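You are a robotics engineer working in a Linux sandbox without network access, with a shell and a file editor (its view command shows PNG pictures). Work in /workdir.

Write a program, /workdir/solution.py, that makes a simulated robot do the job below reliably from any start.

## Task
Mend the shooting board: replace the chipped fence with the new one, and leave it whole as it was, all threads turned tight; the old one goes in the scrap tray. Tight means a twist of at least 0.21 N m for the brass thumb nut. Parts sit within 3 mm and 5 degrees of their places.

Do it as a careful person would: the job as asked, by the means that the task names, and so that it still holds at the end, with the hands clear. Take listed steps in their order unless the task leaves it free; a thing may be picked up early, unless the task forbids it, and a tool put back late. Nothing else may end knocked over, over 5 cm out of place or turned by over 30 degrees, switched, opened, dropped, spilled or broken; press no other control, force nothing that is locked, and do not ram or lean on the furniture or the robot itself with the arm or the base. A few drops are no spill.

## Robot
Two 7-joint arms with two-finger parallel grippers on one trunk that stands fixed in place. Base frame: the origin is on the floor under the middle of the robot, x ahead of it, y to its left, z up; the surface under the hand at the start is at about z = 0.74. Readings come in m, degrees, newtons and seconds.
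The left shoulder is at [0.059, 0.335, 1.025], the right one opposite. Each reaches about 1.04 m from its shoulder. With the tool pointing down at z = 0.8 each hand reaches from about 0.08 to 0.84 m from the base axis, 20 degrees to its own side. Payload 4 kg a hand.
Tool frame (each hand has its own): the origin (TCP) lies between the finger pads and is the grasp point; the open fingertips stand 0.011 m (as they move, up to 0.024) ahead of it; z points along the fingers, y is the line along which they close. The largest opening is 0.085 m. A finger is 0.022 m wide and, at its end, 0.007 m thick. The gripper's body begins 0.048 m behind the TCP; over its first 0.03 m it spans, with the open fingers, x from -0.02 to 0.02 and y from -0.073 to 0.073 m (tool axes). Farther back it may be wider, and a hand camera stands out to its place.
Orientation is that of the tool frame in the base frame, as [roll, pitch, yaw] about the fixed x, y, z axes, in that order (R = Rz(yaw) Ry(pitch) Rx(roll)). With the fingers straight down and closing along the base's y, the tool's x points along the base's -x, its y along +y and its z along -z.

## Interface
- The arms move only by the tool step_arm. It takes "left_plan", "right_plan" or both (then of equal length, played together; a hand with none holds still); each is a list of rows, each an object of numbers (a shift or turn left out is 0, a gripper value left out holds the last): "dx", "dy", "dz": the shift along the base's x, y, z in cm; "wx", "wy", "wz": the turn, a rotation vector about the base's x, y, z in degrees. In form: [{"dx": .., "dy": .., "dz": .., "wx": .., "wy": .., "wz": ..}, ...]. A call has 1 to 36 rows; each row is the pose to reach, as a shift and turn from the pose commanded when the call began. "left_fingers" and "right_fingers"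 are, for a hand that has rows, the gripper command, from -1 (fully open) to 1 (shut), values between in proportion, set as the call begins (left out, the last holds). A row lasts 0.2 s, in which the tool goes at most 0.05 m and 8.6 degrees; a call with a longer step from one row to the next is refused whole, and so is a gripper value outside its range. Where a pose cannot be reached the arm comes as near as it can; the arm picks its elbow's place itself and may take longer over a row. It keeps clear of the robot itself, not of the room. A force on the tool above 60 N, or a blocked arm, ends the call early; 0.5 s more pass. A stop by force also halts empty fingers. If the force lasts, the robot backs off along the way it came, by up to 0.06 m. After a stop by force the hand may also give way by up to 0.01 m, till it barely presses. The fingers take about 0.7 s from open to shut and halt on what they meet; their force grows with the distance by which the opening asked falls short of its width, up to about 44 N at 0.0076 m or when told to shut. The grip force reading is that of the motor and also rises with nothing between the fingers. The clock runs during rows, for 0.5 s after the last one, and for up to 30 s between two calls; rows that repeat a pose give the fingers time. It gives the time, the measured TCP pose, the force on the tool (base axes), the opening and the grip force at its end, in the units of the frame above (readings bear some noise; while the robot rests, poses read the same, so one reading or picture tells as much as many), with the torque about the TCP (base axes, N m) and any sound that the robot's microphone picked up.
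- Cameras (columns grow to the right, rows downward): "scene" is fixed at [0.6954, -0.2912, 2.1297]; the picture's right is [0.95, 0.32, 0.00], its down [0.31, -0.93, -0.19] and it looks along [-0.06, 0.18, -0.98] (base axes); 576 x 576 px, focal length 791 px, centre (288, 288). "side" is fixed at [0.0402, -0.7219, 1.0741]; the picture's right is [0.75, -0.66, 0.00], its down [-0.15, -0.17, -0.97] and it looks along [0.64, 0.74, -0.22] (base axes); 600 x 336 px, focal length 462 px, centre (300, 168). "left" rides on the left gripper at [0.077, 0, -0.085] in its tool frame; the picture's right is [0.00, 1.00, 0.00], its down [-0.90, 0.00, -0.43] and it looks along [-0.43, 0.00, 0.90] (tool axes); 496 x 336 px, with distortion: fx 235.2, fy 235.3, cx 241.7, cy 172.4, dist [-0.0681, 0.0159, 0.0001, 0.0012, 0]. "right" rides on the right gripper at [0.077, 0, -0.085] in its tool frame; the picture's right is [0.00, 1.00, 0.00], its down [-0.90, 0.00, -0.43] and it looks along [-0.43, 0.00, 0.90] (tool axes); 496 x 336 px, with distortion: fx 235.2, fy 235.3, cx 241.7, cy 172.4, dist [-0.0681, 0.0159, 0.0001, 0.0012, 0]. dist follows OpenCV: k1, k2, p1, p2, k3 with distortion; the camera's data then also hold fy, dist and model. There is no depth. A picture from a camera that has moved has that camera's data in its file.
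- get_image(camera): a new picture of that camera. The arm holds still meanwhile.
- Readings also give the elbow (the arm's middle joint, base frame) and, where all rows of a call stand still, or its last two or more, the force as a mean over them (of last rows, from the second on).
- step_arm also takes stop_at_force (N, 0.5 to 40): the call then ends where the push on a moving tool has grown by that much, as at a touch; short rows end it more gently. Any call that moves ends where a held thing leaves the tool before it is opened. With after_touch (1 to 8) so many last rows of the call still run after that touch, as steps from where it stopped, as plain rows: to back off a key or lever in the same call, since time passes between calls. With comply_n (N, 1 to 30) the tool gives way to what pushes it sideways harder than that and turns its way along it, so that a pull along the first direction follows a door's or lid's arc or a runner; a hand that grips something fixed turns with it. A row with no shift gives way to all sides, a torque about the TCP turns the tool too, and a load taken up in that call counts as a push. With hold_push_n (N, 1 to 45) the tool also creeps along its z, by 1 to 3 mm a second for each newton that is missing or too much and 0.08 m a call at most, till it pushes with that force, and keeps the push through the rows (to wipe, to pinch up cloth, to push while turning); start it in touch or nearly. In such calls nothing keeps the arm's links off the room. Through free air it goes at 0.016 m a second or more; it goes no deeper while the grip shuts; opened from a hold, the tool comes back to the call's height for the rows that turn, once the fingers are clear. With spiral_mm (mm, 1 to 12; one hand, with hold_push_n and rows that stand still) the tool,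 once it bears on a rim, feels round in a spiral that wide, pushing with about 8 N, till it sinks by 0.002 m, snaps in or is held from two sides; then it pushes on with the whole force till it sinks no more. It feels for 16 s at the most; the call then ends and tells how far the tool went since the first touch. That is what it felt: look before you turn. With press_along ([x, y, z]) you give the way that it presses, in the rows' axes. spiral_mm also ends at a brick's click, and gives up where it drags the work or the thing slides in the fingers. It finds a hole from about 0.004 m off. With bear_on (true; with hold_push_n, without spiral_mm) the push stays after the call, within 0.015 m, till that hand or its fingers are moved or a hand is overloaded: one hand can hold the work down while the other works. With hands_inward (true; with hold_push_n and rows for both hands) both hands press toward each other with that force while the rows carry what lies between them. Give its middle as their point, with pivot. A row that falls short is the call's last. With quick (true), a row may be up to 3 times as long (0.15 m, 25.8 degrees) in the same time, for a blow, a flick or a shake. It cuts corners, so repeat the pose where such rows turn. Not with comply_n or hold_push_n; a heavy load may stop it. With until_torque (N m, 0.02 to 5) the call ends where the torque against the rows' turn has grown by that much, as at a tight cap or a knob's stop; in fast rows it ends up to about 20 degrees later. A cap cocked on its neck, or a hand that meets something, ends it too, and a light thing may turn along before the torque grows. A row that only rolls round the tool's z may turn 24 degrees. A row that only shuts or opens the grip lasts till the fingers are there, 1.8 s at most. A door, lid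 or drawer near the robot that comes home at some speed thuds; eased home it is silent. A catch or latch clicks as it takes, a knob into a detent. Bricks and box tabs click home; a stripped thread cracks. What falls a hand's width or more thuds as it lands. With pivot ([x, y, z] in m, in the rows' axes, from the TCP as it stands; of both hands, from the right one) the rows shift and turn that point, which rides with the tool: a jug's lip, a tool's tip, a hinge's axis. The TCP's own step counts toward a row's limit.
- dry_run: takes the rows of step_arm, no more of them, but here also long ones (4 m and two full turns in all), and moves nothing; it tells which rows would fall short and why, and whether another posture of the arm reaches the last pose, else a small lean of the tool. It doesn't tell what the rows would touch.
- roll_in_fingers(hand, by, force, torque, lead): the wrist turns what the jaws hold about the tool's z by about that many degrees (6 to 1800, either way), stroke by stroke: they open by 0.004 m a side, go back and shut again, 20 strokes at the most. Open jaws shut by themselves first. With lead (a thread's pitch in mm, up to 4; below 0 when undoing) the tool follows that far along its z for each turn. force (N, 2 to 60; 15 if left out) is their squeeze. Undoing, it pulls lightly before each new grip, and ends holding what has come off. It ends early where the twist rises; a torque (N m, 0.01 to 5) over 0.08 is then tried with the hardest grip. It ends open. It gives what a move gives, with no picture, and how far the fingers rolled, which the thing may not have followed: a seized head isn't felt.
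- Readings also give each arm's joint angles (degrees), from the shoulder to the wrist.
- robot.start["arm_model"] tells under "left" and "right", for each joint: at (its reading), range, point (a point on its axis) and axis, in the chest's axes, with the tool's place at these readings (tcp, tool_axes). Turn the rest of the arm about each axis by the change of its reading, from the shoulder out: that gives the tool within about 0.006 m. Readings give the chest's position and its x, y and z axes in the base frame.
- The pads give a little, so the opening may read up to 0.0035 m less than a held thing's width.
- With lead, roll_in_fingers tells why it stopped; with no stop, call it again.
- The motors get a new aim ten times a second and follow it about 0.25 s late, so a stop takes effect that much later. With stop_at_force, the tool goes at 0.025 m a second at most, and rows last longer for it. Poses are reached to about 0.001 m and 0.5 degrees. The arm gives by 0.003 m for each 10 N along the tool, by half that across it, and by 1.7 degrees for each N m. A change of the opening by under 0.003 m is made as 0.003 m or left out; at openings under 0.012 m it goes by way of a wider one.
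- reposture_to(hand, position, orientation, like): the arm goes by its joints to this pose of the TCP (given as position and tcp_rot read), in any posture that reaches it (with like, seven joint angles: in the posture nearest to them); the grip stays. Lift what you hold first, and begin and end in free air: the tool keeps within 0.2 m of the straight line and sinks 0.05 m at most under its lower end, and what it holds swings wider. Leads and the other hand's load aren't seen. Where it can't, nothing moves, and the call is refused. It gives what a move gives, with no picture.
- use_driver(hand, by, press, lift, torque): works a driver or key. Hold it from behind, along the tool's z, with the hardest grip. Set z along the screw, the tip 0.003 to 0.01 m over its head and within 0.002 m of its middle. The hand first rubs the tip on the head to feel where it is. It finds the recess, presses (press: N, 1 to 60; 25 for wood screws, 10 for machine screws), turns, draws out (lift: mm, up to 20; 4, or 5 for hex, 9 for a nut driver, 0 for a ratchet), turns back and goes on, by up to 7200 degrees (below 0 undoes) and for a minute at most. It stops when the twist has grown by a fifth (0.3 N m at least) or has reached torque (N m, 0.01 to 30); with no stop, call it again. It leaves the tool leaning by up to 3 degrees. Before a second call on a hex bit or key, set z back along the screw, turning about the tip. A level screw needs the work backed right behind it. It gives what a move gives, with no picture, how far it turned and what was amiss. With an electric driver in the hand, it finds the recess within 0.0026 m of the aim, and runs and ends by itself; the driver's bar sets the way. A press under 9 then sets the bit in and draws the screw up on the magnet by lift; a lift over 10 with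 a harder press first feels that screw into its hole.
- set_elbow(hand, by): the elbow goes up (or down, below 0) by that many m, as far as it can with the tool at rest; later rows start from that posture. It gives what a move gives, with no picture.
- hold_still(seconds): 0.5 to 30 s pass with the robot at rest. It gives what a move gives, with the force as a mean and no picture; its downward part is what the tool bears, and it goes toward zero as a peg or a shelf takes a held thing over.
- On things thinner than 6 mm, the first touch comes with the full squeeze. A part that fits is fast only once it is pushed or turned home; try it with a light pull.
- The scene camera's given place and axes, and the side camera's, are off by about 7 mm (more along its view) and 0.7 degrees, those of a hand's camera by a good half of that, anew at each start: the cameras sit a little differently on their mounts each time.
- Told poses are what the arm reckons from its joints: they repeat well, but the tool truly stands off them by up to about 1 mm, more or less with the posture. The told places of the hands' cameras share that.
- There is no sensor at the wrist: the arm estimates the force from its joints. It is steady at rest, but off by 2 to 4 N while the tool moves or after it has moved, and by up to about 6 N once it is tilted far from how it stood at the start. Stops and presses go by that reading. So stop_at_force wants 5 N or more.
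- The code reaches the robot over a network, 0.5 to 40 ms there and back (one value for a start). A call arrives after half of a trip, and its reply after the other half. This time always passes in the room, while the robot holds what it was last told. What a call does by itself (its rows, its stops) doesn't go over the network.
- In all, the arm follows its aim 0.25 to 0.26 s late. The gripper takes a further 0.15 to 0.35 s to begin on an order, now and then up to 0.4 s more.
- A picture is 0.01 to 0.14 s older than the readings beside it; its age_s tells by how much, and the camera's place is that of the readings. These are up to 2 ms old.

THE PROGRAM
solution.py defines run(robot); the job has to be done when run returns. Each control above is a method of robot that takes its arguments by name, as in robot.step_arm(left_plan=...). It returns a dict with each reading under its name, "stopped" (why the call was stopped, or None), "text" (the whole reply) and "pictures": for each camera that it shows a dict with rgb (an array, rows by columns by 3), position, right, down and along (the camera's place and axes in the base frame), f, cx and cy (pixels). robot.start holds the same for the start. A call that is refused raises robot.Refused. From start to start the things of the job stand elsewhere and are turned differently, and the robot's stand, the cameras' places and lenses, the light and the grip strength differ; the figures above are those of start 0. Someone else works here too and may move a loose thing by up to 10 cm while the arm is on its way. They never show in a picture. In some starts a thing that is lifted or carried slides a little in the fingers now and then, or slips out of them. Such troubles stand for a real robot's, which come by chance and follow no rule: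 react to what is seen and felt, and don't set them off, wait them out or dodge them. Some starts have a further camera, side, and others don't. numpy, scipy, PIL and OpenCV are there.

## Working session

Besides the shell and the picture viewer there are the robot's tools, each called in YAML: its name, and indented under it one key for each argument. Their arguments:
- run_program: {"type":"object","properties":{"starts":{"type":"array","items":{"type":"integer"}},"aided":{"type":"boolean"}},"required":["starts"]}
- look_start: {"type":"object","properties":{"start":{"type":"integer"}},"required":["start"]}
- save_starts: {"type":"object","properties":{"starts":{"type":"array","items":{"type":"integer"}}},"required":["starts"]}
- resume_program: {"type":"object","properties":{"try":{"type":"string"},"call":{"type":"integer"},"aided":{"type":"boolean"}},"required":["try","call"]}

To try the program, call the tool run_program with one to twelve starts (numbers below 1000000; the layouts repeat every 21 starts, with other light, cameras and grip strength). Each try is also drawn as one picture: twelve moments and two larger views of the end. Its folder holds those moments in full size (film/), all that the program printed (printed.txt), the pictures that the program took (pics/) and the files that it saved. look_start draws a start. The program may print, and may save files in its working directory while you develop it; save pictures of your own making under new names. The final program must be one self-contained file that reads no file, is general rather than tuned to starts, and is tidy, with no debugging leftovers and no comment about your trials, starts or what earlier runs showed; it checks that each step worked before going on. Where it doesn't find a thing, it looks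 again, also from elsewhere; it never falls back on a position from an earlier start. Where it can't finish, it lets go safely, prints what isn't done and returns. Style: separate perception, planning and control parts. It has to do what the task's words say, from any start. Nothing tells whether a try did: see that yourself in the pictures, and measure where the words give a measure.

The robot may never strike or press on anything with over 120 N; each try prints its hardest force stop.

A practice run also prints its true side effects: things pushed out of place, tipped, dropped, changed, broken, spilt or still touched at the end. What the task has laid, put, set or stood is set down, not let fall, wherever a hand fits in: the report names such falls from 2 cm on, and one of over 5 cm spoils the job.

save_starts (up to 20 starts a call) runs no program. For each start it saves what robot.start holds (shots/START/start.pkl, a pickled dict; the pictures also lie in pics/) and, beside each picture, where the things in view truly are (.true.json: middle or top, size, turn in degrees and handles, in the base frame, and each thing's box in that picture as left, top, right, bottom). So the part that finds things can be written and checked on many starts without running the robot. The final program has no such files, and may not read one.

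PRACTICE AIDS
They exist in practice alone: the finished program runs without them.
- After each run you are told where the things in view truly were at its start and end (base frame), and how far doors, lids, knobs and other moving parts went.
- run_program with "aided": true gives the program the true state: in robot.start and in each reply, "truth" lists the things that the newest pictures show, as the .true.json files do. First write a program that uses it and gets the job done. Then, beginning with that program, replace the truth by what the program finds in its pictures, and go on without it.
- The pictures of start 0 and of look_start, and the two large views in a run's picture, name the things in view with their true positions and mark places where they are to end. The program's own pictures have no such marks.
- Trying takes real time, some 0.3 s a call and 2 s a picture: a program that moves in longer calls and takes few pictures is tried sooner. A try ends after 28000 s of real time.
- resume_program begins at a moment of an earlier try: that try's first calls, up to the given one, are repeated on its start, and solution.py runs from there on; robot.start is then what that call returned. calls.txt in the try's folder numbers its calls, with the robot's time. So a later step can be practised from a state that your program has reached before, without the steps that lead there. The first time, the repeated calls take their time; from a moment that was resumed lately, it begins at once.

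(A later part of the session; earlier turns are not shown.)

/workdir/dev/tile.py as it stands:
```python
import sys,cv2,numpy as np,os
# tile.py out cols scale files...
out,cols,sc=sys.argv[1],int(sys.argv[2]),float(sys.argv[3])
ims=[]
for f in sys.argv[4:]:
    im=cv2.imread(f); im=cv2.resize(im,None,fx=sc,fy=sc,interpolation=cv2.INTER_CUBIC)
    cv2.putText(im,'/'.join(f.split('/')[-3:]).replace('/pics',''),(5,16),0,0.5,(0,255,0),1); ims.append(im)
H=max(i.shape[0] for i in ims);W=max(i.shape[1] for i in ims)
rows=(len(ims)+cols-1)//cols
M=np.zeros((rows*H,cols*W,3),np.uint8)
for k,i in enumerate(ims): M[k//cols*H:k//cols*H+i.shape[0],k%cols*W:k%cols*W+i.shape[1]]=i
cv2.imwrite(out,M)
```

run_program:
  starts: [0]
  aided: true

```text
start 0: the program ran to its end; ended at 356 s after 24 calls; force stops 0; side effects: none; picture: runs/004_start0/film.png
truly, at the start (base frame, m): new fence middle [0.644, -0.346, 0.752], turned -10.0 degrees; clamping bar middle [0.67, -0.085, 0.803], turned -90.0 degrees; brass thumb nut middle [0.62, -0.085, 0.818], turned -90.0 degrees; brass thumb nut middle [0.72, -0.085, 0.818], turned -90.0 degrees; chipped fence middle [0.67, -0.085, 0.784], turned -90.0 degrees; scrap tray top [0.645, 0.247, 0.746], turned -90.0 degrees; scrap tray middle [0.645, 0.247, 0.756], turned -90.0 degrees; shooting board middle [0.64, -0.015, 0.781], turned -90.0 degrees
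truly, at the end (base frame, m): new fence middle [0.644, -0.346, 0.752], turned -10.0 degrees; clamping bar middle [0.67, -0.085, 0.803], turned -90.0 degrees; brass thumb nut middle [0.62, -0.085, 0.826], turned 137.0 degrees; brass thumb nut middle [0.72, -0.085, 0.818], turned -90.0 degrees; chipped fence middle [0.67, -0.085, 0.784], turned -90.0 degrees; scrap tray top [0.645, 0.247, 0.746], turned -90.0 degrees; shooting board middle [0.64, -0.015, 0.781], turned -90.0 degrees; shooting board leaflet middle [0.905, -0.043, 0.873], turned -85.0 degrees; scrap tray middle [0.645, 0.247, 0.756], turned -90.0 degrees
: [-1.0, -0.3, -0.1], 'right_mean force': [-1.09, -0.33, -0.05], 'right_ft_torque': [0.16, -0.29, -0.08], 'right_opening': 0.0, 'right_gripper_force': 35.5, 'right_joint angles': [18.3, 50.0, -11.3, 65.1, 9.8, 64.9, 34.3], 'right_elbow': [0.367, -0.234, 1.2962], 'chest position': [-0.0002, -0.0002, 1.0247], 'chest axes': [[1.0, 0.0, 0.0], [0.0, 1.0, 0.0], [0.0, 0.0, 1.0]], 'fingers rolled': -520.0, 'strokes': 5, 'truth': [{'name': 'new fence', 'centre': [0.644, -0.346, 0.752], 'size': [0.038, 0.178, 0.024], 'yaw': -10.0, 'tilt': 0, 'foot_top_z': [0.74, 0.764]}, {'name': 'clamping bar', 'centre': [0.67, -0.085, 0.803], 'size': [0.026, 0.144, 0.014], 'yaw': -90.0, 'tilt': 0, 'foot_top_z': [0.796, 0.81]}, {'name': 'brass thumb nut', 'centre': [0.62, -0.085, 0.826], 'size': [0.03, 0.03, 0.017], 'yaw': 137.0, 'tilt': 0, 'foot_top_z': [0.817, 0.834]}, {'name': 'brass thumb nut', 'centre': [0.72, -0.085, 0.818], 'size': [0.03, 0.03, 0.017], 'yaw': -90.0, 'tilt': 0, 'foot_top_z': [0.81, 0.827]}, {'name': 'chipped fence', 'centre': [0.67, -0.085, 0.784], 'size': [0.038, 0.178, 0.024], 'yaw': -90.0, 'tilt': 0, 'foot_top_z': [0.772, 0.796]}, {'name': 'scrap tray',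 'top': [0.645, 0.247, 0.746], 'size': [0.106, 0.216], 'yaw': -90.0}, {'name': 'shooting board', 'centre': [0.64, -0.015, 0.781], 'size': [0.33, 0.24, 0.082], 'yaw': -90.0, 'tilt': 0, 'foot_top_z': [0.74, 0.822]}, {'name': 'shooting board leaflet', 'centre': [0.905, -0.043, 0.873], 'size': [0.42, 0.193, 0.265], 'yaw': -85.0, 'tilt': 0, 'foot_top_z': [0.74, 1.005]}, {'name': 'scrap tray', 'centre': [0.645, 0.247, 0.756], 'size': [0.12, 0.23, 0.032], 'yaw': -90.0, 'tilt': 0, 'foot_top_z': [0.74, 0.772]}], 'pictures': {}}
[{'name': 'brass thumb nut', 'centre': [0.62, -0.085, 0.826], 'size': [0.03, 0.03, 0.017], 'yaw': 137.0, 'tilt': 0, 'foot_top_z': [0.817, 0.834]}, {'name': 'brass thumb nut', 'centre': [0.72, -0.085, 0.818], 'size': [0.03, 0.03, 0.017], 'yaw': -90.0, 'tilt': 0, 'foot_top_z': [0.81, 0.827]}]
move right [ 0.6188 -0.0862  0.8885] t 355.5 pos [0.6186, -0.086, 0.8882] rot [179.2, -0.6, 63.9] F [-0.5, 0.5, -1.8] T [0.23, 0.06, -0.13] open 0.0 35.7 q [18.3, 48.3, -11.6, 62.8, 9.5, 68.8, 34.6] stopped None pics []
[{'name': 'brass thumb nut', 'centre': [0.62, -0.085, 0.826], 'size': [0.03, 0.03, 0.017], 'yaw': 137.0, 'tilt': 0, 'foot_top_z': [0.817, 0.834]}, {'name': 'brass thumb nut', 'centre': [0.72, -0.085, 0.818], 'size': [0.03, 0.03, 0.017], 'yaw': -90.0, 'tilt': 0, 'foot_top_z': [0.81, 0.827]}]
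```

```bash
cd /workdir; grep -v "^left\|^{\|^chest\|elbow" runs/004_start0/printed.txt | cut -c1-330; cat runs/004_start0/calls.txt | tr '\n' ';'; cd runs/004_start0/pics; ls *.png;  python3 /workdir/dev/tile.py /workdir/out/a.png 4 1 $(ls *_right.png | tail -n +2) $(ls *side.png | tail -1)
```

```text
move left [0.45 0.3  1.  ] t 1.4 pos [0.4493, 0.3004, 0.9999] rot [-179.9, 0.0, 179.8] F [0.2, -0.9, -0.3] T [0.14, 0.09, -0.02] open 0.0853 0.1 q [-32.8, 20.8, -50.0, 98.0, 16.9, 69.1, 158.8] stopped None pics []
move right [ 0.62  -0.085  0.88 ] t 3.3 pos [0.6203, -0.0845, 0.8795] rot [-179.8, -0.2, 159.9] F [-1.0, 0.2, -1.0] T [0.03, -0.18, 0.22] open 0.0473 0.0 q [5.6, 56.7, -45.2, 60.1, 37.5, 76.6, 115.0] stopped None pics []
move right [ 0.62  -0.085  0.88 ] t 4.0 pos [0.6202, -0.0856, 0.8805] rot [180.0, 0.0, 160.0] F [-1.4, 0.9, -0.7] T [-0.08, -0.17, 0.01] open 0.0473 0.0 q [5.2, 56.4, -45.3, 60.7, 37.6, 76.1, 115.1] stopped None pics []
move right [ 0.62  -0.085  0.88 ] t 4.7 pos [0.6201, -0.0854, 0.8805] rot [180.0, 0.0, 160.0] F [-1.4, 1.0, -0.7] T [-0.08, -0.16, 0.01] open 0.0473 0.1 q [5.2, 56.4, -45.3, 60.7, 37.6, 76.1, 115.1] stopped None pics []
move right [ 0.62  -0.085  0.88 ] t 5.5 pos [0.6197, -0.0843, 0.8793] rot [180.0, 0.0, 160.0] F [-1.6, 1.2, 0.9] T [-0.38, -0.29, -0.09] open 0.0473 0.0 q [5.4, 56.5, -45.3, 60.7, 37.6, 76.0, 115.0] stopped None pics []
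move right [ 0.62  -0.085  0.88 ] t 6.2 pos [0.6201, -0.0857, 0.8803] rot [180.0, 0.0, 160.0] F [-1.0, 1.4, 0.9] T [-0.26, -0.3, -0.02] open 0.0473 0.2 q [5.2, 56.4, -45.3, 60.7, 37.6, 76.1, 115.1] stopped None pics []
move right [ 0.62  -0.085  0.837] t 7.7 pos [0.6198, -0.0843, 0.8373] rot [179.8, 0.3, 160.1] F [-0.8, 0.7, 0.2] T [-0.09, -0.06, 0.16] open 0.0473 0.0 q [5.2, 58.7, -43.9, 64.3, 39.1, 70.4, 113.4] stopped None pics []
move right [ 0.62  -0.085  0.837] t 8.4 pos [0.6201, -0.0854, 0.8368] rot [-180.0, -0.1, 160.1] F [-1.1, 0.7, 0.1] T [-0.01, -0.16, 0.07] open 0.0473 0.1 q [5.2, 59.1, -43.9, 63.6, 38.9, 71.1, 113.8] stopped None pics []
move right [ 0.62  -0.085  0.837] t 9.2 pos [0.6201, -0.0854, 0.8369] rot [-180.0, 0.0, 160.1] F [-1.0, 0.7, 0.0] T [0.0, -0.15, 0.06] open 0.0473 0.1 q [5.2, 59.1, -43.9, 63.6, 38.9, 71.1, 113.8] stopped None pics []
time: 81.0
right_position: [0.6186, -0.085, 0.8412]
right_tcp_rot: [-179.9, -0.1, 159.8]
right_force: [-1.0, 0.0, -0.3]
right_mean force: [-0.98, -0.06, -0.34]
right_ft_torque: [0.0, -0.03, 0.03]
right_opening: 0.0441
right_gripper_force: 0.1
right_joint angles: [8.3, 56.3, -35.5, 63.8, 31.2, 68.9, 117.6]
fingers rolled: -720.0
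strokes: 5
[{'name': 'brass thumb nut', 'centre': [0.62, -0.085, 0.821], 'size': [0.03, 0.03, 0.017], 'yaw': -94.0, 'tilt': 0, 'foot_top_z': [0.812, 0.829]}, {'name': 'brass thumb nut', 'centre': [0.72, -0.085, 0.818], 'size': [0.03, 0.03, 0.017], 'yaw': -90.0, 'tilt': 0, 'foot_top_z': [0.81, 0.827]}]
time: 152.6
right_position: [0.6189, -0.0852, 0.8461]
right_tcp_rot: [-179.7, 0.5, 159.8]
right_force: [-0.8, -0.3, -0.3]
right_mean force: [-0.9, -0.3, -0.3]
right_ft_torque: [0.32, -0.21, 0.06]
right_opening: 0.0441
right_gripper_force: 0.1
right_joint angles: [9.4, 55.1, -33.0, 64.0, 29.4, 68.4, 118.4]
fingers rolled: -720.0
strokes: 5
[{'name': 'brass thumb nut', 'centre': [0.62, -0.085, 0.823], 'size': [0.03, 0.03, 0.017], 'yaw': -95.0, 'tilt': 0, 'foot_top_z': [0.815, 0.832]}, {'name': 'brass thumb nut', 'centre': [0.72, -0.085, 0.818], 'size': [0.03, 0.03, 0.017], 'yaw': -90.0, 'tilt': 0, 'foot_top_z': [0.81, 0.827]}]
time: 224.6
right_position: [0.6187, -0.0854, 0.8509]
right_tcp_rot: [179.2, 0.7, 160.2]
right_force: [-1.1, 0.2, -0.8]
right_mean force: [-1.12, 0.25, -0.88]
right_ft_torque: [0.06, -0.29, 0.1]
right_opening: 0.0444
right_gripper_force: 0.1
right_joint angles: [8.7, 54.2, -33.2, 65.1, 28.8, 67.3, 119.1]
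fingers rolled: -720.0
strokes: 5
[{'name': 'brass thumb nut', 'centre': [0.62, -0.085, 0.826], 'size': [0.03, 0.03, 0.017], 'yaw': -95.0, 'tilt': 0, 'foot_top_z': [0.817, 0.834]}, {'name': 'brass thumb nut', 'centre': [0.72, -0.085, 0.818], 'size': [0.03, 0.03, 0.017], 'yaw': -90.0, 'tilt': 0, 'foot_top_z': [0.81, 0.827]}]
time: 278.5
right_position: [0.6176, -0.0848, 0.8524]
right_tcp_rot: [178.9, -0.3, 133.7]
right_force: [-1.2, 0.6, -0.3]
right_mean force: [-1.33, 0.66, -0.29]
right_ft_torque: [-0.02, -0.28, -0.17]
right_opening: 0.0441
right_gripper_force: 0.1
right_joint angles: [10.7, 52.9, -27.8, 65.2, 23.3, 66.2, 95.9]
fingers rolled: -288.0
strokes: 6
stopped: it turns too hard, or the strokes slip, at about 0.60 N m
[{'name': 'brass thumb nut', 'centre': [0.62, -0.085, 0.826], 'size': [0.03, 0.03, 0.017], 'yaw': 134.0, 'tilt': 0, 'foot_top_z': [0.817, 0.834]}, {'name': 'brass thumb nut', 'centre': [0.72, -0.085, 0.818], 'size': [0.03, 0.03, 0.017], 'yaw': -90.0, 'tilt': 0, 'foot_top_z': [0.81, 0.827]}]
time: 353.5
right_position: [0.6188, -0.0862, 0.8585]
right_tcp_rot: [179.3, -0.6, 63.9]
right_force: [-1.0, -0.3, -0.1]
right_mean force: [-1.09, -0.33, -0.05]
right_ft_torque: [0.16, -0.29, -0.08]
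right_opening: 0.0
right_gripper_force: 35.5
right_joint angles: [18.3, 50.0, -11.3, 65.1, 9.8, 64.9, 34.3]
fingers rolled: -520.0
strokes: 5
stopped: the grip shut on nothing
[{'name': 'brass thumb nut', 'centre': [0.62, -0.085, 0.826], 'size': [0.03, 0.03, 0.017], 'yaw': 137.0, 'tilt': 0, 'foot_top_z': [0.817, 0.834]}, {'name': 'brass thumb nut', 'centre': [0.72, -0.085, 0.818], 'size': [0.03, 0.03, 0.017], 'yaw': -90.0, 'tilt': 0, 'foot_top_z': [0.81, 0.827]}]
move right [ 0.6188 -0.0862  0.8885] t 355.5 pos [0.6186, -0.086, 0.8882] rot [179.2, -0.6, 63.9] F [-0.5, 0.5, -1.8] T [0.23, 0.06, -0.13] open 0.0 35.7 q [18.3, 48.3, -11.6, 62.8, 9.5, 68.8, 34.6] stopped None pics []
[{'name': 'brass thumb nut', 'centre': [0.62, -0.085, 0.826], 'size': [0.03, 0.03, 0.017], 'yaw': 137.0, 'tilt': 0, 'foot_top_z': [0.817, 0.834]}, {'name': 'brass thumb nut', 'centre': [0.72, -0.085, 0.818], 'size': [0.03, 0.03, 0.017], 'yaw': -90.0, 'tilt': 0, 'foot_top_z': [0.81, 0.827]}]
1 1.4 s step_arm;2 3.3 s step_arm;3 4.0 s step_arm;4 4.7 s step_arm;5 5.5 s step_arm;6 6.2 s step_arm;7 6.2 s get_image;8 7.7 s step_arm;9 8.4 s step_arm;10 9.2 s step_arm;11 9.2 s get_image;12 81.0 s roll_in_fingers;13 81.0 s get_image;14 152.6 s roll_in_fingers;15 152.6 s get_image;16 224.6 s roll_in_fingers;17 224.6 s get_image;18 278.5 s roll_in_fingers;19 278.5 s get_image;20 353.5 s roll_in_fingers;21 353.5 s get_image;22 355.5 s step_arm;23 355.5 s get_image;24 355.5 s get_image;000_left.png
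000_right.png
000_scene.png
000_side.png
008_right.png
012_right.png
015_right.png
018_right.png
021_right.png
024_right.png
027_right.png
029_right.png
030_side.png
```

View /workdir/out/a.png

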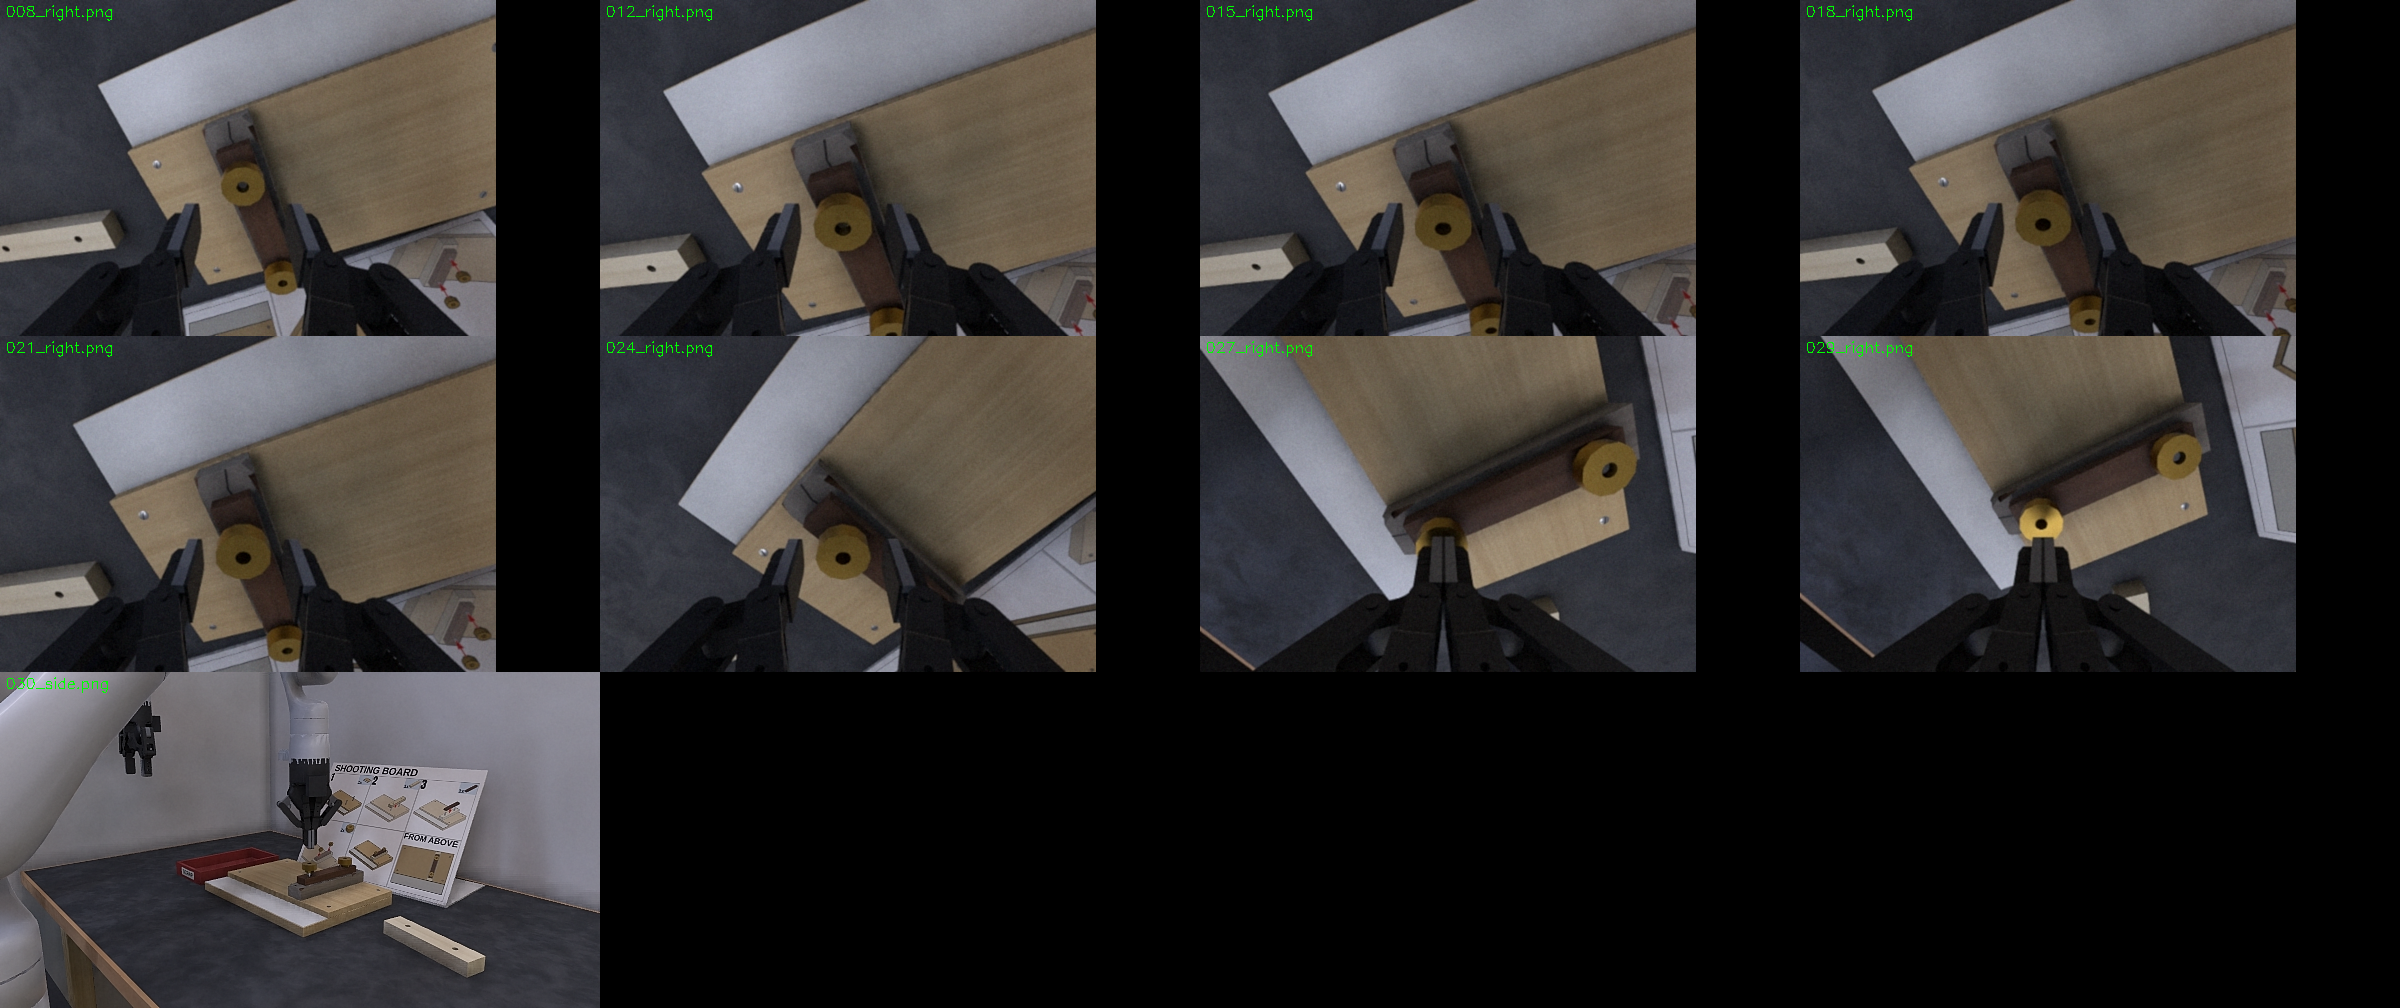

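```bash
cd /workdir; cat > dev/base2.py <<'E'
import numpy as np, pickle, os, time
from scipy.spatial.transform import Rotation as Rot
DOWN = Rot.from_euler('xyz',[180,0,180],degrees=True)
def down(yaw=0,lean=0):
    return Rot.from_euler('z',yaw,degrees=True)*Rot.from_euler('y',-lean,degrees=True)*DOWN
def fing(w): return float(np.clip(1-2*w/0.085,-1,1))
class R:
    def __init__(s,robot,h='right'):
        s.r=robot; s.last=robot.start; s.n=0; s.h=h; s.sync()
    def sync(s): s.cp=s.pos(); s.cr=s.rot()
    def pos(s): return np.array(s.last[s.h+'_position'])
    def rot(s): return Rot.from_euler('xyz',s.last[s.h+'_tcp_rot'],degrees=True)
    def play(s,poses,fingers=None,tag='',**kw):
        rows=[]
        for p,R in poses:
            d=(np.array(p)-s.cp)*100; w=(R*s.cr.inv()).as_rotvec(degrees=True)
            rows.append(dict(dx=d[0],dy=d[1],dz=d[2],wx=w[0],wy=w[1],wz=w[2]))
        a={s.h+'_plan':rows}
        if fingers is not None: a[s.h+'_fingers']=fingers
        s.last=s.r.step_arm(**a,**kw)
        s.cp=np.array(poses[-1][0],float); s.cr=poses[-1][1]
        s.show(tag)
        if s.last['stopped']: s.sync()
        return s.last
    def move(s,p=None,R=None,fingers=None,step=0.04,astep=8,nmin=1,tag='move',**kw):
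        if R is None: R=s.cr
        if p is None: p=s.cp
        d=np.array(p)-s.cp; w=(R*s.cr.inv()).as_rotvec(degrees=True)
        n=max(nmin,int(np.ceil(np.linalg.norm(d)/step)),int(np.ceil(np.linalg.norm(w)/astep)))
        return s.play([(s.cp+d*k/n,Rot.from_rotvec(w*k/n,degrees=True)*s.cr) for k in range(1,n+1)],fingers,tag,**kw)
    def show(s,tag):
        L=s.last;h=s.h
        e=(s.pos()-s.cp)*1000; w=(s.rot()*s.cr.inv()).as_rotvec(degrees=True)
        extra={k:v for k,v in L.items() if not k.startswith(('left','right','chest')) and k not in('text','truth','pictures','time','stopped')}
        print(f"{tag:6s} t{L['time']:.1f} p",L[h+'_position'],'e',np.round(e,1),np.round(w,1),'F',L[h+'_force'],'T',L[h+'_ft_torque'],'o',L[h+'_opening'],L[h+'_gripper_force'],'q',np.round(L[h+'_joint angles']).astype(int),L['stopped'] or '',extra or '')
    def pic(s,c=None,name=None,show='nut'):
        o=s.r.get_image(camera=c or s.h)
        s.n+=1
        pickle.dump((o,s.last),open(f'p{s.n:03d}_{name or c or s.h}.pkl','wb'))
        if 'truth' in o and show: print('   truth',[(t['centre'],t['yaw'],t['tilt']) for t in o['truth'] if show in t['name']])
        return o
E
cat dev/base2.py > solution.py; cat >> solution.py <<'E'
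def run(robot):
    things=robot.start['truth']
    x,y,_=[t for t in things if t['name']=='clamping bar'][0]['centre']
    l=R(robot,'left'); l.move([0.45,0.30,1.0],down())
    r=R(robot); r.last=l.last
    r.move([x-0.1,y,0.95],down(-90),fingers=fing(0.048))
    r.move([x-0.05,y,0.88],down(-160))
    r.pic()
    r.move([x-0.05,y,0.837],step=0.01)
    r.move(fingers=1,nmin=4,tag='grip')
    r.pic()
    a=-160
    for i in range(14):
        a-=3
        r.move(R=down(a),nmin=2,tag=f'{a}'); r.pic()
    for i in range(24):
        a+=3
        r.move(R=down(a),nmin=2,tag=f'{a}'); r.pic()
    r.move(fingers=fing(0.048),nmin=4)
    r.move([x-0.05,y,0.9])
E
```

```text
(no output)
```

run_program:
  starts: [0]
  aided: true

```text
start 0: the program ran to its end; ended at 52 s after 85 calls; force stops 0; side effects: none; picture: runs/005_start0/film.png
truly, at the start (base frame, m): new fence middle [0.644, -0.346, 0.752], turned -10.0 degrees; clamping bar middle [0.67, -0.085, 0.803], turned -90.0 degrees; brass thumb nut middle [0.62, -0.085, 0.818], turned -90.0 degrees; brass thumb nut middle [0.72, -0.085, 0.818], turned -90.0 degrees; chipped fence middle [0.67, -0.085, 0.784], turned -90.0 degrees; scrap tray top [0.645, 0.247, 0.746], turned -90.0 degrees; scrap tray middle [0.645, 0.247, 0.756], turned -90.0 degrees; shooting board middle [0.64, -0.015, 0.781], turned -90.0 degrees
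truly, at the end (base frame, m): new fence middle [0.644, -0.346, 0.752], turned -10.0 degrees; clamping bar middle [0.67, -0.085, 0.803], turned -90.0 degrees; brass thumb nut middle [0.62, -0.085, 0.819], turned -58.0 degrees; brass thumb nut middle [0.72, -0.085, 0.818], turned -90.0 degrees; chipped fence middle [0.67, -0.085, 0.784], turned -90.0 degrees; scrap tray top [0.645, 0.247, 0.746], turned -90.0 degrees; shooting board middle [0.64, -0.015, 0.781], turned -90.0 degrees; shooting board leaflet middle [0.905, -0.043, 0.873], turned -85.0 degrees; scrap tray middle [0.645, 0.247, 0.756], turned -90.0 degrees
.2] [ 0.   0.2 -0.2] F [-0.9, 0.1, -2.8] T [0.17, -0.13, -0.09] o 0.0293 43.7 q [ 16  53 -16  64  14  65  -6]  
   truth [([0.62, -0.085, 0.818], -83.0, 0), ([0.72, -0.085, 0.818], -90.0, 0)]
-151   t40.9 p [0.62, -0.0846, 0.8358] e [ 0.   0.4 -1.2] [-0.   0.2 -0.1] F [0.2, -0.3, -2.7] T [0.24, -0.16, -0.15] o 0.0293 43.8 q [ 16  53 -16  64  14  65  -3]  
   truth [([0.62, -0.085, 0.818], -79.0, 0), ([0.72, -0.085, 0.818], -90.0, 0)]
-148   t41.8 p [0.6199, -0.0846, 0.8358] e [-0.1  0.4 -1.2] [-0.   0.2  0.1] F [-2.7, 2.1, -3.1] T [0.1, -0.16, -0.06] o 0.0293 43.2 q [ 16  53 -17  64  15  65  -1]  
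   truth [([0.62, -0.085, 0.818], -76.0, 0), ([0.72, -0.085, 0.818], -90.0, 0)]
-145   t42.8 p [0.6199, -0.0844, 0.8359] e [-0.1  0.6 -1.1] [ 0.   0.3 -0.1] F [-1.9, 2.9, -3.8] T [0.03, -0.06, -0.09] o 0.0293 43.9 q [ 16  53 -18  64  16  65   2]  
   truth [([0.62, -0.085, 0.818], -73.0, 0), ([0.72, -0.085, 0.818], -90.0, 0)]
-142   t43.7 p [0.6199, -0.0844, 0.8359] e [-0.1  0.6 -1.1] [ 0.   0.3 -0.1] F [-1.8, 3.1, -2.6] T [-0.15, -0.25, -0.02] o 0.0293 43.3 q [ 15  54 -18  64  16  65   5]  
   truth [([0.62, -0.085, 0.818], -70.0, 0), ([0.72, -0.085, 0.818], -90.0, 0)]
-139   t44.6 p [0.6198, -0.0844, 0.836] e [-0.2  0.6 -1. ] [ 0.3 -0.   0.1] F [-1.4, 2.5, -2.8] T [0.02, -0.06, -0.24] o 0.0293 43.5 q [ 15  53 -19  64  17  65   7]  
   truth [([0.62, -0.085, 0.818], -67.0, 0), ([0.72, -0.085, 0.818], -90.0, 0)]
-136   t45.6 p [0.6197, -0.0843, 0.836] e [-0.3  0.7 -1. ] [ 0.2  0.1 -0.2] F [-2.1, 4.2, -3.0] T [-0.23, -0.18, -0.14] o 0.0293 43.6 q [ 15  53 -20  64  17  65  10]  
   truth [([0.62, -0.085, 0.819], -64.0, 0), ([0.72, -0.085, 0.818], -90.0, 0)]
-133   t46.5 p [0.6197, -0.0843, 0.836] e [-0.3  0.7 -1. ] [0.2 0.1 0. ] F [-1.9, 2.6, -3.2] T [0.14, -0.32, -0.01] o 0.0293 43.7 q [ 14  54 -20  64  18  65  13]  
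   truth [([0.62, -0.085, 0.819], -61.0, 0), ([0.72, -0.085, 0.818], -90.0, 0)]
-130   t47.5 p [0.6197, -0.0842, 0.836] e [-0.3  0.8 -1. ] [ 0.2  0.1 -0.1] F [-1.4, 3.0, -2.7] T [0.21, -0.3, 0.04] o 0.0293 43.5 q [ 14  54 -21  64  18  65  15]  
   truth [([0.62, -0.085, 0.819], -58.0, 0), ([0.72, -0.085, 0.818], -90.0, 0)]
move   t50.8 p [0.6198, -0.0844, 0.8333] e [-0.2  0.6 -3.7] [ 0.2  0.1 -0.1] F [-1.9, 0.1, 0.0] T [-0.02, -0.32, 0.01] o 0.0481 0.1 q [ 14  54 -21  64  18  65  15]  
move   t51.8 p [0.6199, -0.0849, 0.9011] e [-0.1  0.1  1.1] [ 0.3  0.  -0.1] F [-1.4, -0.3, -1.5] T [0.03, -0.23, -0.01] o 0.0481 0.0 q [ 14  50 -22  60  17  73  16]
```

```bash
cd /workdir; cat $(ls -d runs/* | tail -1)/printed.txt | awk '/truth/{printf " %s\n", substr($0,10,45); next}{printf "\n%s", $0}' | grep -v '^$' | cut -c1-250
```

```text
move   t1.4 p [0.4493, 0.3004, 0.9999] e [-0.7  0.4 -0.1] [-0.1  0.  -0.2] F [0.2, -0.9, -0.3] T [0.14, 0.09, -0.02] o 0.0853 0.1 q [-33  21 -50  98  17  69 159]  
move   t4.3 p [0.5704, -0.085, 0.9502] e [0.4 0.  0.2] [-0.3 -0.2 -0.2] F [-0.7, -0.6, -0.4] T [0.1, -0.2, 0.03] o 0.0484 0.0 q [ 10  43 -32  67  22  76  49]  
move   t6.6 p [0.6203, -0.0848, 0.8802] e [0.3 0.2 0.2] [-0.2  0.   0. ] F [-1.8, -0.1, 0.3] T [0.25, -0.22, -0.12] o 0.0484 0.1 q [ 17  50 -16  61  13  70 -11]   [([0.62, -0.085, 0.818], -90.0, 0), ([0.72, -
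move   t8.1 p [0.6199, -0.0852, 0.8364] e [-0.1 -0.2 -0.6] [-0.3  0.1  0.2] F [-0.6, -0.7, 0.5] T [0.2, -0.07, -0.03] o 0.0481 0.0 q [ 17  53 -15  64  14  65 -12]  
grip   t10.1 p [0.62, -0.0849, 0.8368] e [ 0.   0.1 -0.2] [ 0.1  0.1 -0.3] F [-0.9, 1.0, -0.5] T [0.03, 0.06, -0.02] o 0.0293 44.5 q [ 16  53 -15  64  13  65 -12]   [([0.62, -0.085, 0.818], -90.0, 0), ([0.72, -
-163   t11.0 p [0.6199, -0.085, 0.8367] e [-0.1  0.  -0.3] [ 0.2  0.2 -0. ] F [-1.2, 0.2, -1.1] T [0.11, -0.09, -0.04] o 0.0293 43.6 q [ 17  53 -14  64  12  64 -14]   [([0.62, -0.085, 0.818], -91.0, 0), ([0.72, -
-166   t12.0 p [0.6199, -0.085, 0.8367] e [-0.1  0.  -0.3] [0.2 0.1 0.4] F [-0.7, -0.2, -0.1] T [0.22, 0.01, -0.03] o 0.0293 43.6 q [ 17  53 -14  64  12  64 -16]   [([0.62, -0.085, 0.818], -93.0, 0), ([0.72, -
-169   t12.9 p [0.6199, -0.0851, 0.8367] e [-0.1 -0.1 -0.3] [0.2 0.1 0.4] F [-0.2, 0.8, 0.1] T [0.1, 0.13, 0.15] o 0.0293 44.1 q [ 17  53 -13  64  11  64 -19]   [([0.62, -0.085, 0.818], -96.0, 0), ([0.72, -
-172   t13.8 p [0.6199, -0.0851, 0.8366] e [-0.1 -0.1 -0.4] [0.2 0.1 0.4] F [-0.2, -0.2, -0.4] T [0.19, -0.13, 0.36] o 0.0293 43.9 q [ 18  52 -12  64  11  64 -22]   [([0.62, -0.085, 0.818], -99.0, 0), ([0.72, -
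-175   t14.8 p [0.62, -0.0851, 0.8366] e [ 0.  -0.1 -0.4] [0.1 0.1 0.4] F [-2.0, 0.5, 0.5] T [0.1, -0.38, 0.23] o 0.0287 44.5 q [ 18  52 -12  64  10  64 -24]   [([0.62, -0.085, 0.818], -101.0, 0), ([0.72, 
-178   t15.7 p [0.62, -0.0852, 0.8365] e [ 0.  -0.2 -0.5] [-0.   0.1  0.6] F [-0.7, 0.2, 0.9] T [0.07, -0.26, 0.46] o 0.0287 43.7 q [ 18  52 -11  64  10  64 -27]   [([0.62, -0.085, 0.818], -103.0, 0), ([0.72, 
-181   t17.4 p [0.62, -0.0852, 0.8365] e [ 0.  -0.2 -0.5] [0.1 0.1 0.5] F [0.0, 1.1, -1.6] T [-0.23, -0.24, 0.25] o 0.0287 43.8 q [ 19  52 -10  64   9  64 -30]   [([0.62, -0.085, 0.818], -106.0, 0), ([0.72, 
-184   t18.4 p [0.6199, -0.0853, 0.8364] e [-0.1 -0.3 -0.6] [0.1 0.2 0.5] F [-1.1, -0.1, -2.7] T [0.07, 0.0, 0.35] o 0.0287 43.8 q [ 19  52  -9  64   8  64 -32]   [([0.62, -0.085, 0.818], -108.0, 0), ([0.72, 
-187   t19.3 p [0.6201, -0.0853, 0.8364] e [ 0.1 -0.3 -0.6] [0.  0.3 1. ] F [-1.9, 0.4, -3.5] T [0.01, -0.23, 0.54] o 0.0293 43.9 q [ 19  52  -9  64   8  64 -34]   [([0.62, -0.085, 0.818], -110.0, 0), ([0.72, 
-190   t20.2 p [0.6202, -0.0854, 0.8364] e [ 0.2 -0.4 -0.6] [0.  0.3 1.1] F [-0.9, -0.2, -3.4] T [0.03, -0.3, 0.49] o 0.0293 43.5 q [ 20  52  -8  64   7  64 -37]   [([0.62, -0.085, 0.818], -112.0, 0), ([0.72, 
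-193   t21.2 p [0.6202, -0.0855, 0.8363] e [ 0.2 -0.5 -0.7] [0.  0.2 1. ] F [0.3, -0.3, -5.0] T [0.3, 0.07, 0.64] o 0.0293 43.8 q [ 20  52  -7  64   6  64 -39]   [([0.62, -0.085, 0.818], -114.0, 0), ([0.72, 
-196   t22.1 p [0.6202, -0.0856, 0.8363] e [ 0.2 -0.6 -0.7] [0.1 0.2 1. ] F [-0.8, 0.4, -3.6] T [-0.27, -0.05, 0.5] o 0.0293 43.6 q [ 20  52  -7  64   6  64 -42]   [([0.62, -0.085, 0.818], -116.0, 0), ([0.72, 
-199   t23.1 p [0.6201, -0.0856, 0.8361] e [ 0.1 -0.6 -0.9] [-0.1  0.1  0.8] F [0.1, -1.4, -4.6] T [0.03, -0.11, 0.53] o 0.0296 43.8 q [ 21  52  -6  64   5  64 -45]   [([0.62, -0.085, 0.818], -116.0, 0), ([0.72, 
-202   t24.0 p [0.6199, -0.0858, 0.8359] e [-0.1 -0.8 -1.1] [-0.2  0.1  0.9] F [-0.3, -3.0, -4.5] T [0.11, -0.16, 0.43] o 0.0296 43.7 q [ 21  52  -5  65   4  64 -47]   [([0.62, -0.085, 0.818], -116.0, 0), ([0.72, 
-199   t25.0 p [0.6199, -0.0858, 0.8357] e [-0.1 -0.8 -1.3] [-0.1  0.1 -0.1] F [-2.7, -1.9, -4.3] T [0.03, -0.28, -0.11] o 0.0296 44.7 q [ 21  52  -6  64   5  64 -46]   [([0.62, -0.085, 0.818], -116.0, 0), ([0.72, 
-196   t25.9 p [0.6201, -0.0857, 0.8356] e [ 0.1 -0.7 -1.4] [-0.1 -0.1 -0. ] F [-2.2, -2.2, -2.4] T [-0.03, -0.1, 0.05] o 0.0293 44.0 q [ 21  52  -6  65   6  64 -43]   [([0.62, -0.085, 0.818], -116.0, 0), ([0.72, 
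-193   t26.9 p [0.6197, -0.0856, 0.8356] e [-0.3 -0.6 -1.4] [-0.3  0.1 -0.1] F [-2.4, -2.8, -4.9] T [0.09, -0.02, -0.11] o 0.0293 44.0 q [ 20  52  -7  64   6  64 -40]   [([0.62, -0.085, 0.818], -116.0, 0), ([0.72, 
-190   t27.8 p [0.6201, -0.0856, 0.8357] e [ 0.1 -0.6 -1.3] [-0.3  0.2 -0.6] F [-0.1, -1.4, -4.6] T [-0.07, 0.2, -0.37] o 0.0287 43.9 q [ 20  52  -7  64   7  64 -38]   [([0.62, -0.085, 0.818], -116.0, 0), ([0.72, 
-187   t28.8 p [0.62, -0.0856, 0.8357] e [ 0.  -0.6 -1.3] [-0.  -0.2 -0.8] F [-1.0, 0.1, -5.1] T [0.07, -0.32, -0.42] o 0.0293 43.8 q [ 20  52  -8  65   7  63 -36]   [([0.62, -0.085, 0.818], -116.0, 0), ([0.72, 
-184   t29.7 p [0.62, -0.0855, 0.8357] e [ 0.  -0.5 -1.3] [-0.  -0.1 -1. ] F [-1.6, 1.5, -2.9] T [-0.46, -0.15, -0.5] o 0.0293 43.9 q [ 20  52  -9  65   8  64 -33]   [([0.62, -0.085, 0.818], -113.0, 0), ([0.72, 
-181   t30.7 p [0.6201, -0.0854, 0.8357] e [ 0.1 -0.4 -1.3] [ 0.  -0.  -0.6] F [-0.7, 0.6, -4.9] T [0.24, -0.07, -0.22] o 0.0293 43.9 q [ 19  52 -10  65   8  64 -30]   [([0.62, -0.085, 0.818], -110.0, 0), ([0.72, 
-178   t31.6 p [0.6201, -0.0854, 0.8358] e [ 0.1 -0.4 -1.2] [-0.   0.1 -0.6] F [-1.0, 0.9, -4.2] T [0.03, -0.1, -0.19] o 0.0293 44.2 q [ 19  52 -10  64   9  64 -28]   [([0.62, -0.085, 0.818], -107.0, 0), ([0.72, 
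-175   t32.6 p [0.6201, -0.0853, 0.8358] e [ 0.1 -0.3 -1.2] [-0.   0.1 -0.3] F [-0.5, 0.4, -3.0] T [-0.16, -0.13, -0.38] o 0.0293 43.5 q [ 18  52 -11  64  10  64 -25]   [([0.62, -0.085, 0.818], -104.0, 0), ([0.72, 
-172   t33.5 p [0.6201, -0.0851, 0.8357] e [ 0.1 -0.1 -1.3] [-0.   0.2 -0.4] F [-1.3, -0.5, -5.3] T [0.3, -0.09, -0.13] o 0.0293 43.8 q [ 18  52 -12  64  10  64 -22]   [([0.62, -0.085, 0.818], -101.0, 0), ([0.72, 
-169   t34.5 p [0.6201, -0.0851, 0.8357] e [ 0.1 -0.1 -1.3] [ 0.1  0.2 -0.2] F [-1.9, 0.3, -3.2] T [-0.15, -0.21, -0.07] o 0.0293 43.8 q [ 18  53 -12  64  11  64 -19]   [([0.62, -0.085, 0.818], -98.0, 0), ([0.72, -
-166   t35.4 p [0.6201, -0.085, 0.8357] e [ 0.1  0.  -1.3] [ 0.   0.2 -0.4] F [-1.2, -0.5, -2.7] T [-0.05, -0.07, -0.08] o 0.0293 43.8 q [ 18  53 -13  64  11  64 -17]   [([0.62, -0.085, 0.818], -95.0, 0), ([0.72, -
-163   t36.4 p [0.6201, -0.0849, 0.8357] e [ 0.1  0.1 -1.3] [ 0.   0.2 -0.2] F [-0.7, 0.3, -3.5] T [0.18, -0.17, -0.15] o 0.0293 43.6 q [ 17  53 -14  64  12  64 -14]   [([0.62, -0.085, 0.818], -92.0, 0), ([0.72, -
-160   t37.3 p [0.62, -0.0848, 0.8357] e [ 0.   0.2 -1.3] [ 0.   0.2 -0.3] F [-1.1, 0.2, -4.2] T [0.06, -0.21, -0.14] o 0.0293 43.5 q [ 17  53 -14  64  12  65 -11]   [([0.62, -0.085, 0.818], -89.0, 0), ([0.72, -
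-157   t38.2 p [0.62, -0.0848, 0.8357] e [ 0.   0.2 -1.3] [ 0.   0.2 -0.2] F [-0.9, -0.4, -5.0] T [0.08, -0.06, -0.12] o 0.0293 43.2 q [ 17  53 -15  64  13  65  -9]   [([0.62, -0.085, 0.818], -86.0, 0), ([0.72, -
-154   t39.9 p [0.62, -0.0847, 0.8358] e [ 0.   0.3 -1.2] [ 0.   0.2 -0.2] F [-0.9, 0.1, -2.8] T [0.17, -0.13, -0.09] o 0.0293 43.7 q [ 16  53 -16  64  14  65  -6]   [([0.62, -0.085, 0.818], -83.0, 0), ([0.72, -
-151   t40.9 p [0.62, -0.0846, 0.8358] e [ 0.   0.4 -1.2] [-0.   0.2 -0.1] F [0.2, -0.3, -2.7] T [0.24, -0.16, -0.15] o 0.0293 43.8 q [ 16  53 -16  64  14  65  -3]   [([0.62, -0.085, 0.818], -79.0, 0), ([0.72, -
-148   t41.8 p [0.6199, -0.0846, 0.8358] e [-0.1  0.4 -1.2] [-0.   0.2  0.1] F [-2.7, 2.1, -3.1] T [0.1, -0.16, -0.06] o 0.0293 43.2 q [ 16  53 -17  64  15  65  -1]   [([0.62, -0.085, 0.818], -76.0, 0), ([0.72, -
-145   t42.8 p [0.6199, -0.0844, 0.8359] e [-0.1  0.6 -1.1] [ 0.   0.3 -0.1] F [-1.9, 2.9, -3.8] T [0.03, -0.06, -0.09] o 0.0293 43.9 q [ 16  53 -18  64  16  65   2]   [([0.62, -0.085, 0.818], -73.0, 0), ([0.72, -
-142   t43.7 p [0.6199, -0.0844, 0.8359] e [-0.1  0.6 -1.1] [ 0.   0.3 -0.1] F [-1.8, 3.1, -2.6] T [-0.15, -0.25, -0.02] o 0.0293 43.3 q [ 15  54 -18  64  16  65   5]   [([0.62, -0.085, 0.818], -70.0, 0), ([0.72, -
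-139   t44.6 p [0.6198, -0.0844, 0.836] e [-0.2  0.6 -1. ] [ 0.3 -0.   0.1] F [-1.4, 2.5, -2.8] T [0.02, -0.06, -0.24] o 0.0293 43.5 q [ 15  53 -19  64  17  65   7]   [([0.62, -0.085, 0.818], -67.0, 0), ([0.72, -
-136   t45.6 p [0.6197, -0.0843, 0.836] e [-0.3  0.7 -1. ] [ 0.2  0.1 -0.2] F [-2.1, 4.2, -3.0] T [-0.23, -0.18, -0.14] o 0.0293 43.6 q [ 15  53 -20  64  17  65  10]   [([0.62, -0.085, 0.819], -64.0, 0), ([0.72, -
-133   t46.5 p [0.6197, -0.0843, 0.836] e [-0.3  0.7 -1. ] [0.2 0.1 0. ] F [-1.9, 2.6, -3.2] T [0.14, -0.32, -0.01] o 0.0293 43.7 q [ 14  54 -20  64  18  65  13]   [([0.62, -0.085, 0.819], -61.0, 0), ([0.72, -
-130   t47.5 p [0.6197, -0.0842, 0.836] e [-0.3  0.8 -1. ] [ 0.2  0.1 -0.1] F [-1.4, 3.0, -2.7] T [0.21, -0.3, 0.04] o 0.0293 43.5 q [ 14  54 -21  64  18  65  15]   [([0.62, -0.085, 0.819], -58.0, 0), ([0.72, -
move   t50.8 p [0.6198, -0.0844, 0.8333] e [-0.2  0.6 -3.7] [ 0.2  0.1 -0.1] F [-1.9, 0.1, 0.0] T [-0.02, -0.32, 0.01] o 0.0481 0.1 q [ 14  54 -21  64  18  65  15]  
move   t51.8 p [0.6199, -0.0849, 0.9011] e [-0.1  0.1  1.1] [ 0.3  0.  -0.1] F [-1.4, -0.3, -1.5] T [0.03, -0.23, -0.01] o 0.0481 0.0 q [ 14  50 -22  60  17  73  16]  
```

```bash
cd /workdir; cat dev/base2.py > solution.py; cat >> solution.py <<'E'
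PITCH=0.00125
def tcp(G,R,d): return np.array(G)-R.apply([0,0,d])
def arc(r,G,a0,a1,z0,z1,lean,step):
    n=int(np.ceil(abs(a1-a0)/step)); out=[]
    for k in range(1,n+1):
        R=down(a0+(a1-a0)*k/n,lean); out.append((tcp([G[0],G[1],z0+(z1-z0)*k/n],R,0.016),R))
    return out
def run(robot):
    things=robot.start['truth']
    x,y,_=[t for t in things if t['name']=='clamping bar'][0]['centre']
    l=R(robot,'left'); l.move([0.45,0.30,1.0],down())
    r=R(robot); r.last=l.last
    r.move([x-0.1,y,0.95],down(-90),fingers=fing(0.042))
    r.move([x-0.08,y,0.90],down(-180)); r.pic()
    G=[x+0.05,y]; az=np.degrees(np.arctan2(y+0.335,G[0]-0.06))-180; lean=-15; H=55
    Rr=down(az-H,lean)
    r.move(tcp(G+[0.85],Rr,0.016),Rr); r.pic()
    z=0.8225
    r.move(tcp(G+[z],Rr,0.016),Rr,step=0.01); r.pic()
    for i in range(22):
        r.move(fingers=1,nmin=1,tag='grip')
        z1=z+PITCH*2*H/360
        r.play(arc(r,G,az-H,az+H,z,z1,lean,8),tag='turn'); z=z1
        r.pic()
        if i>=21: break
        r.move(fingers=fing(0.040),tag='open')
        r.play(arc(r,G,az+H,az-H,z,z,lean,16),tag='back',quick=True)
    r.move(r.cp+[0,0,0.02],step=0.003,stop_at_force=10,tag='lift'); r.pic()
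    Rr=down(-180,lean)
    r.move(tcp([x-0.1,y,0.87],Rr,0.016),Rr); r.pic()
E
```

```text
(no output)
```

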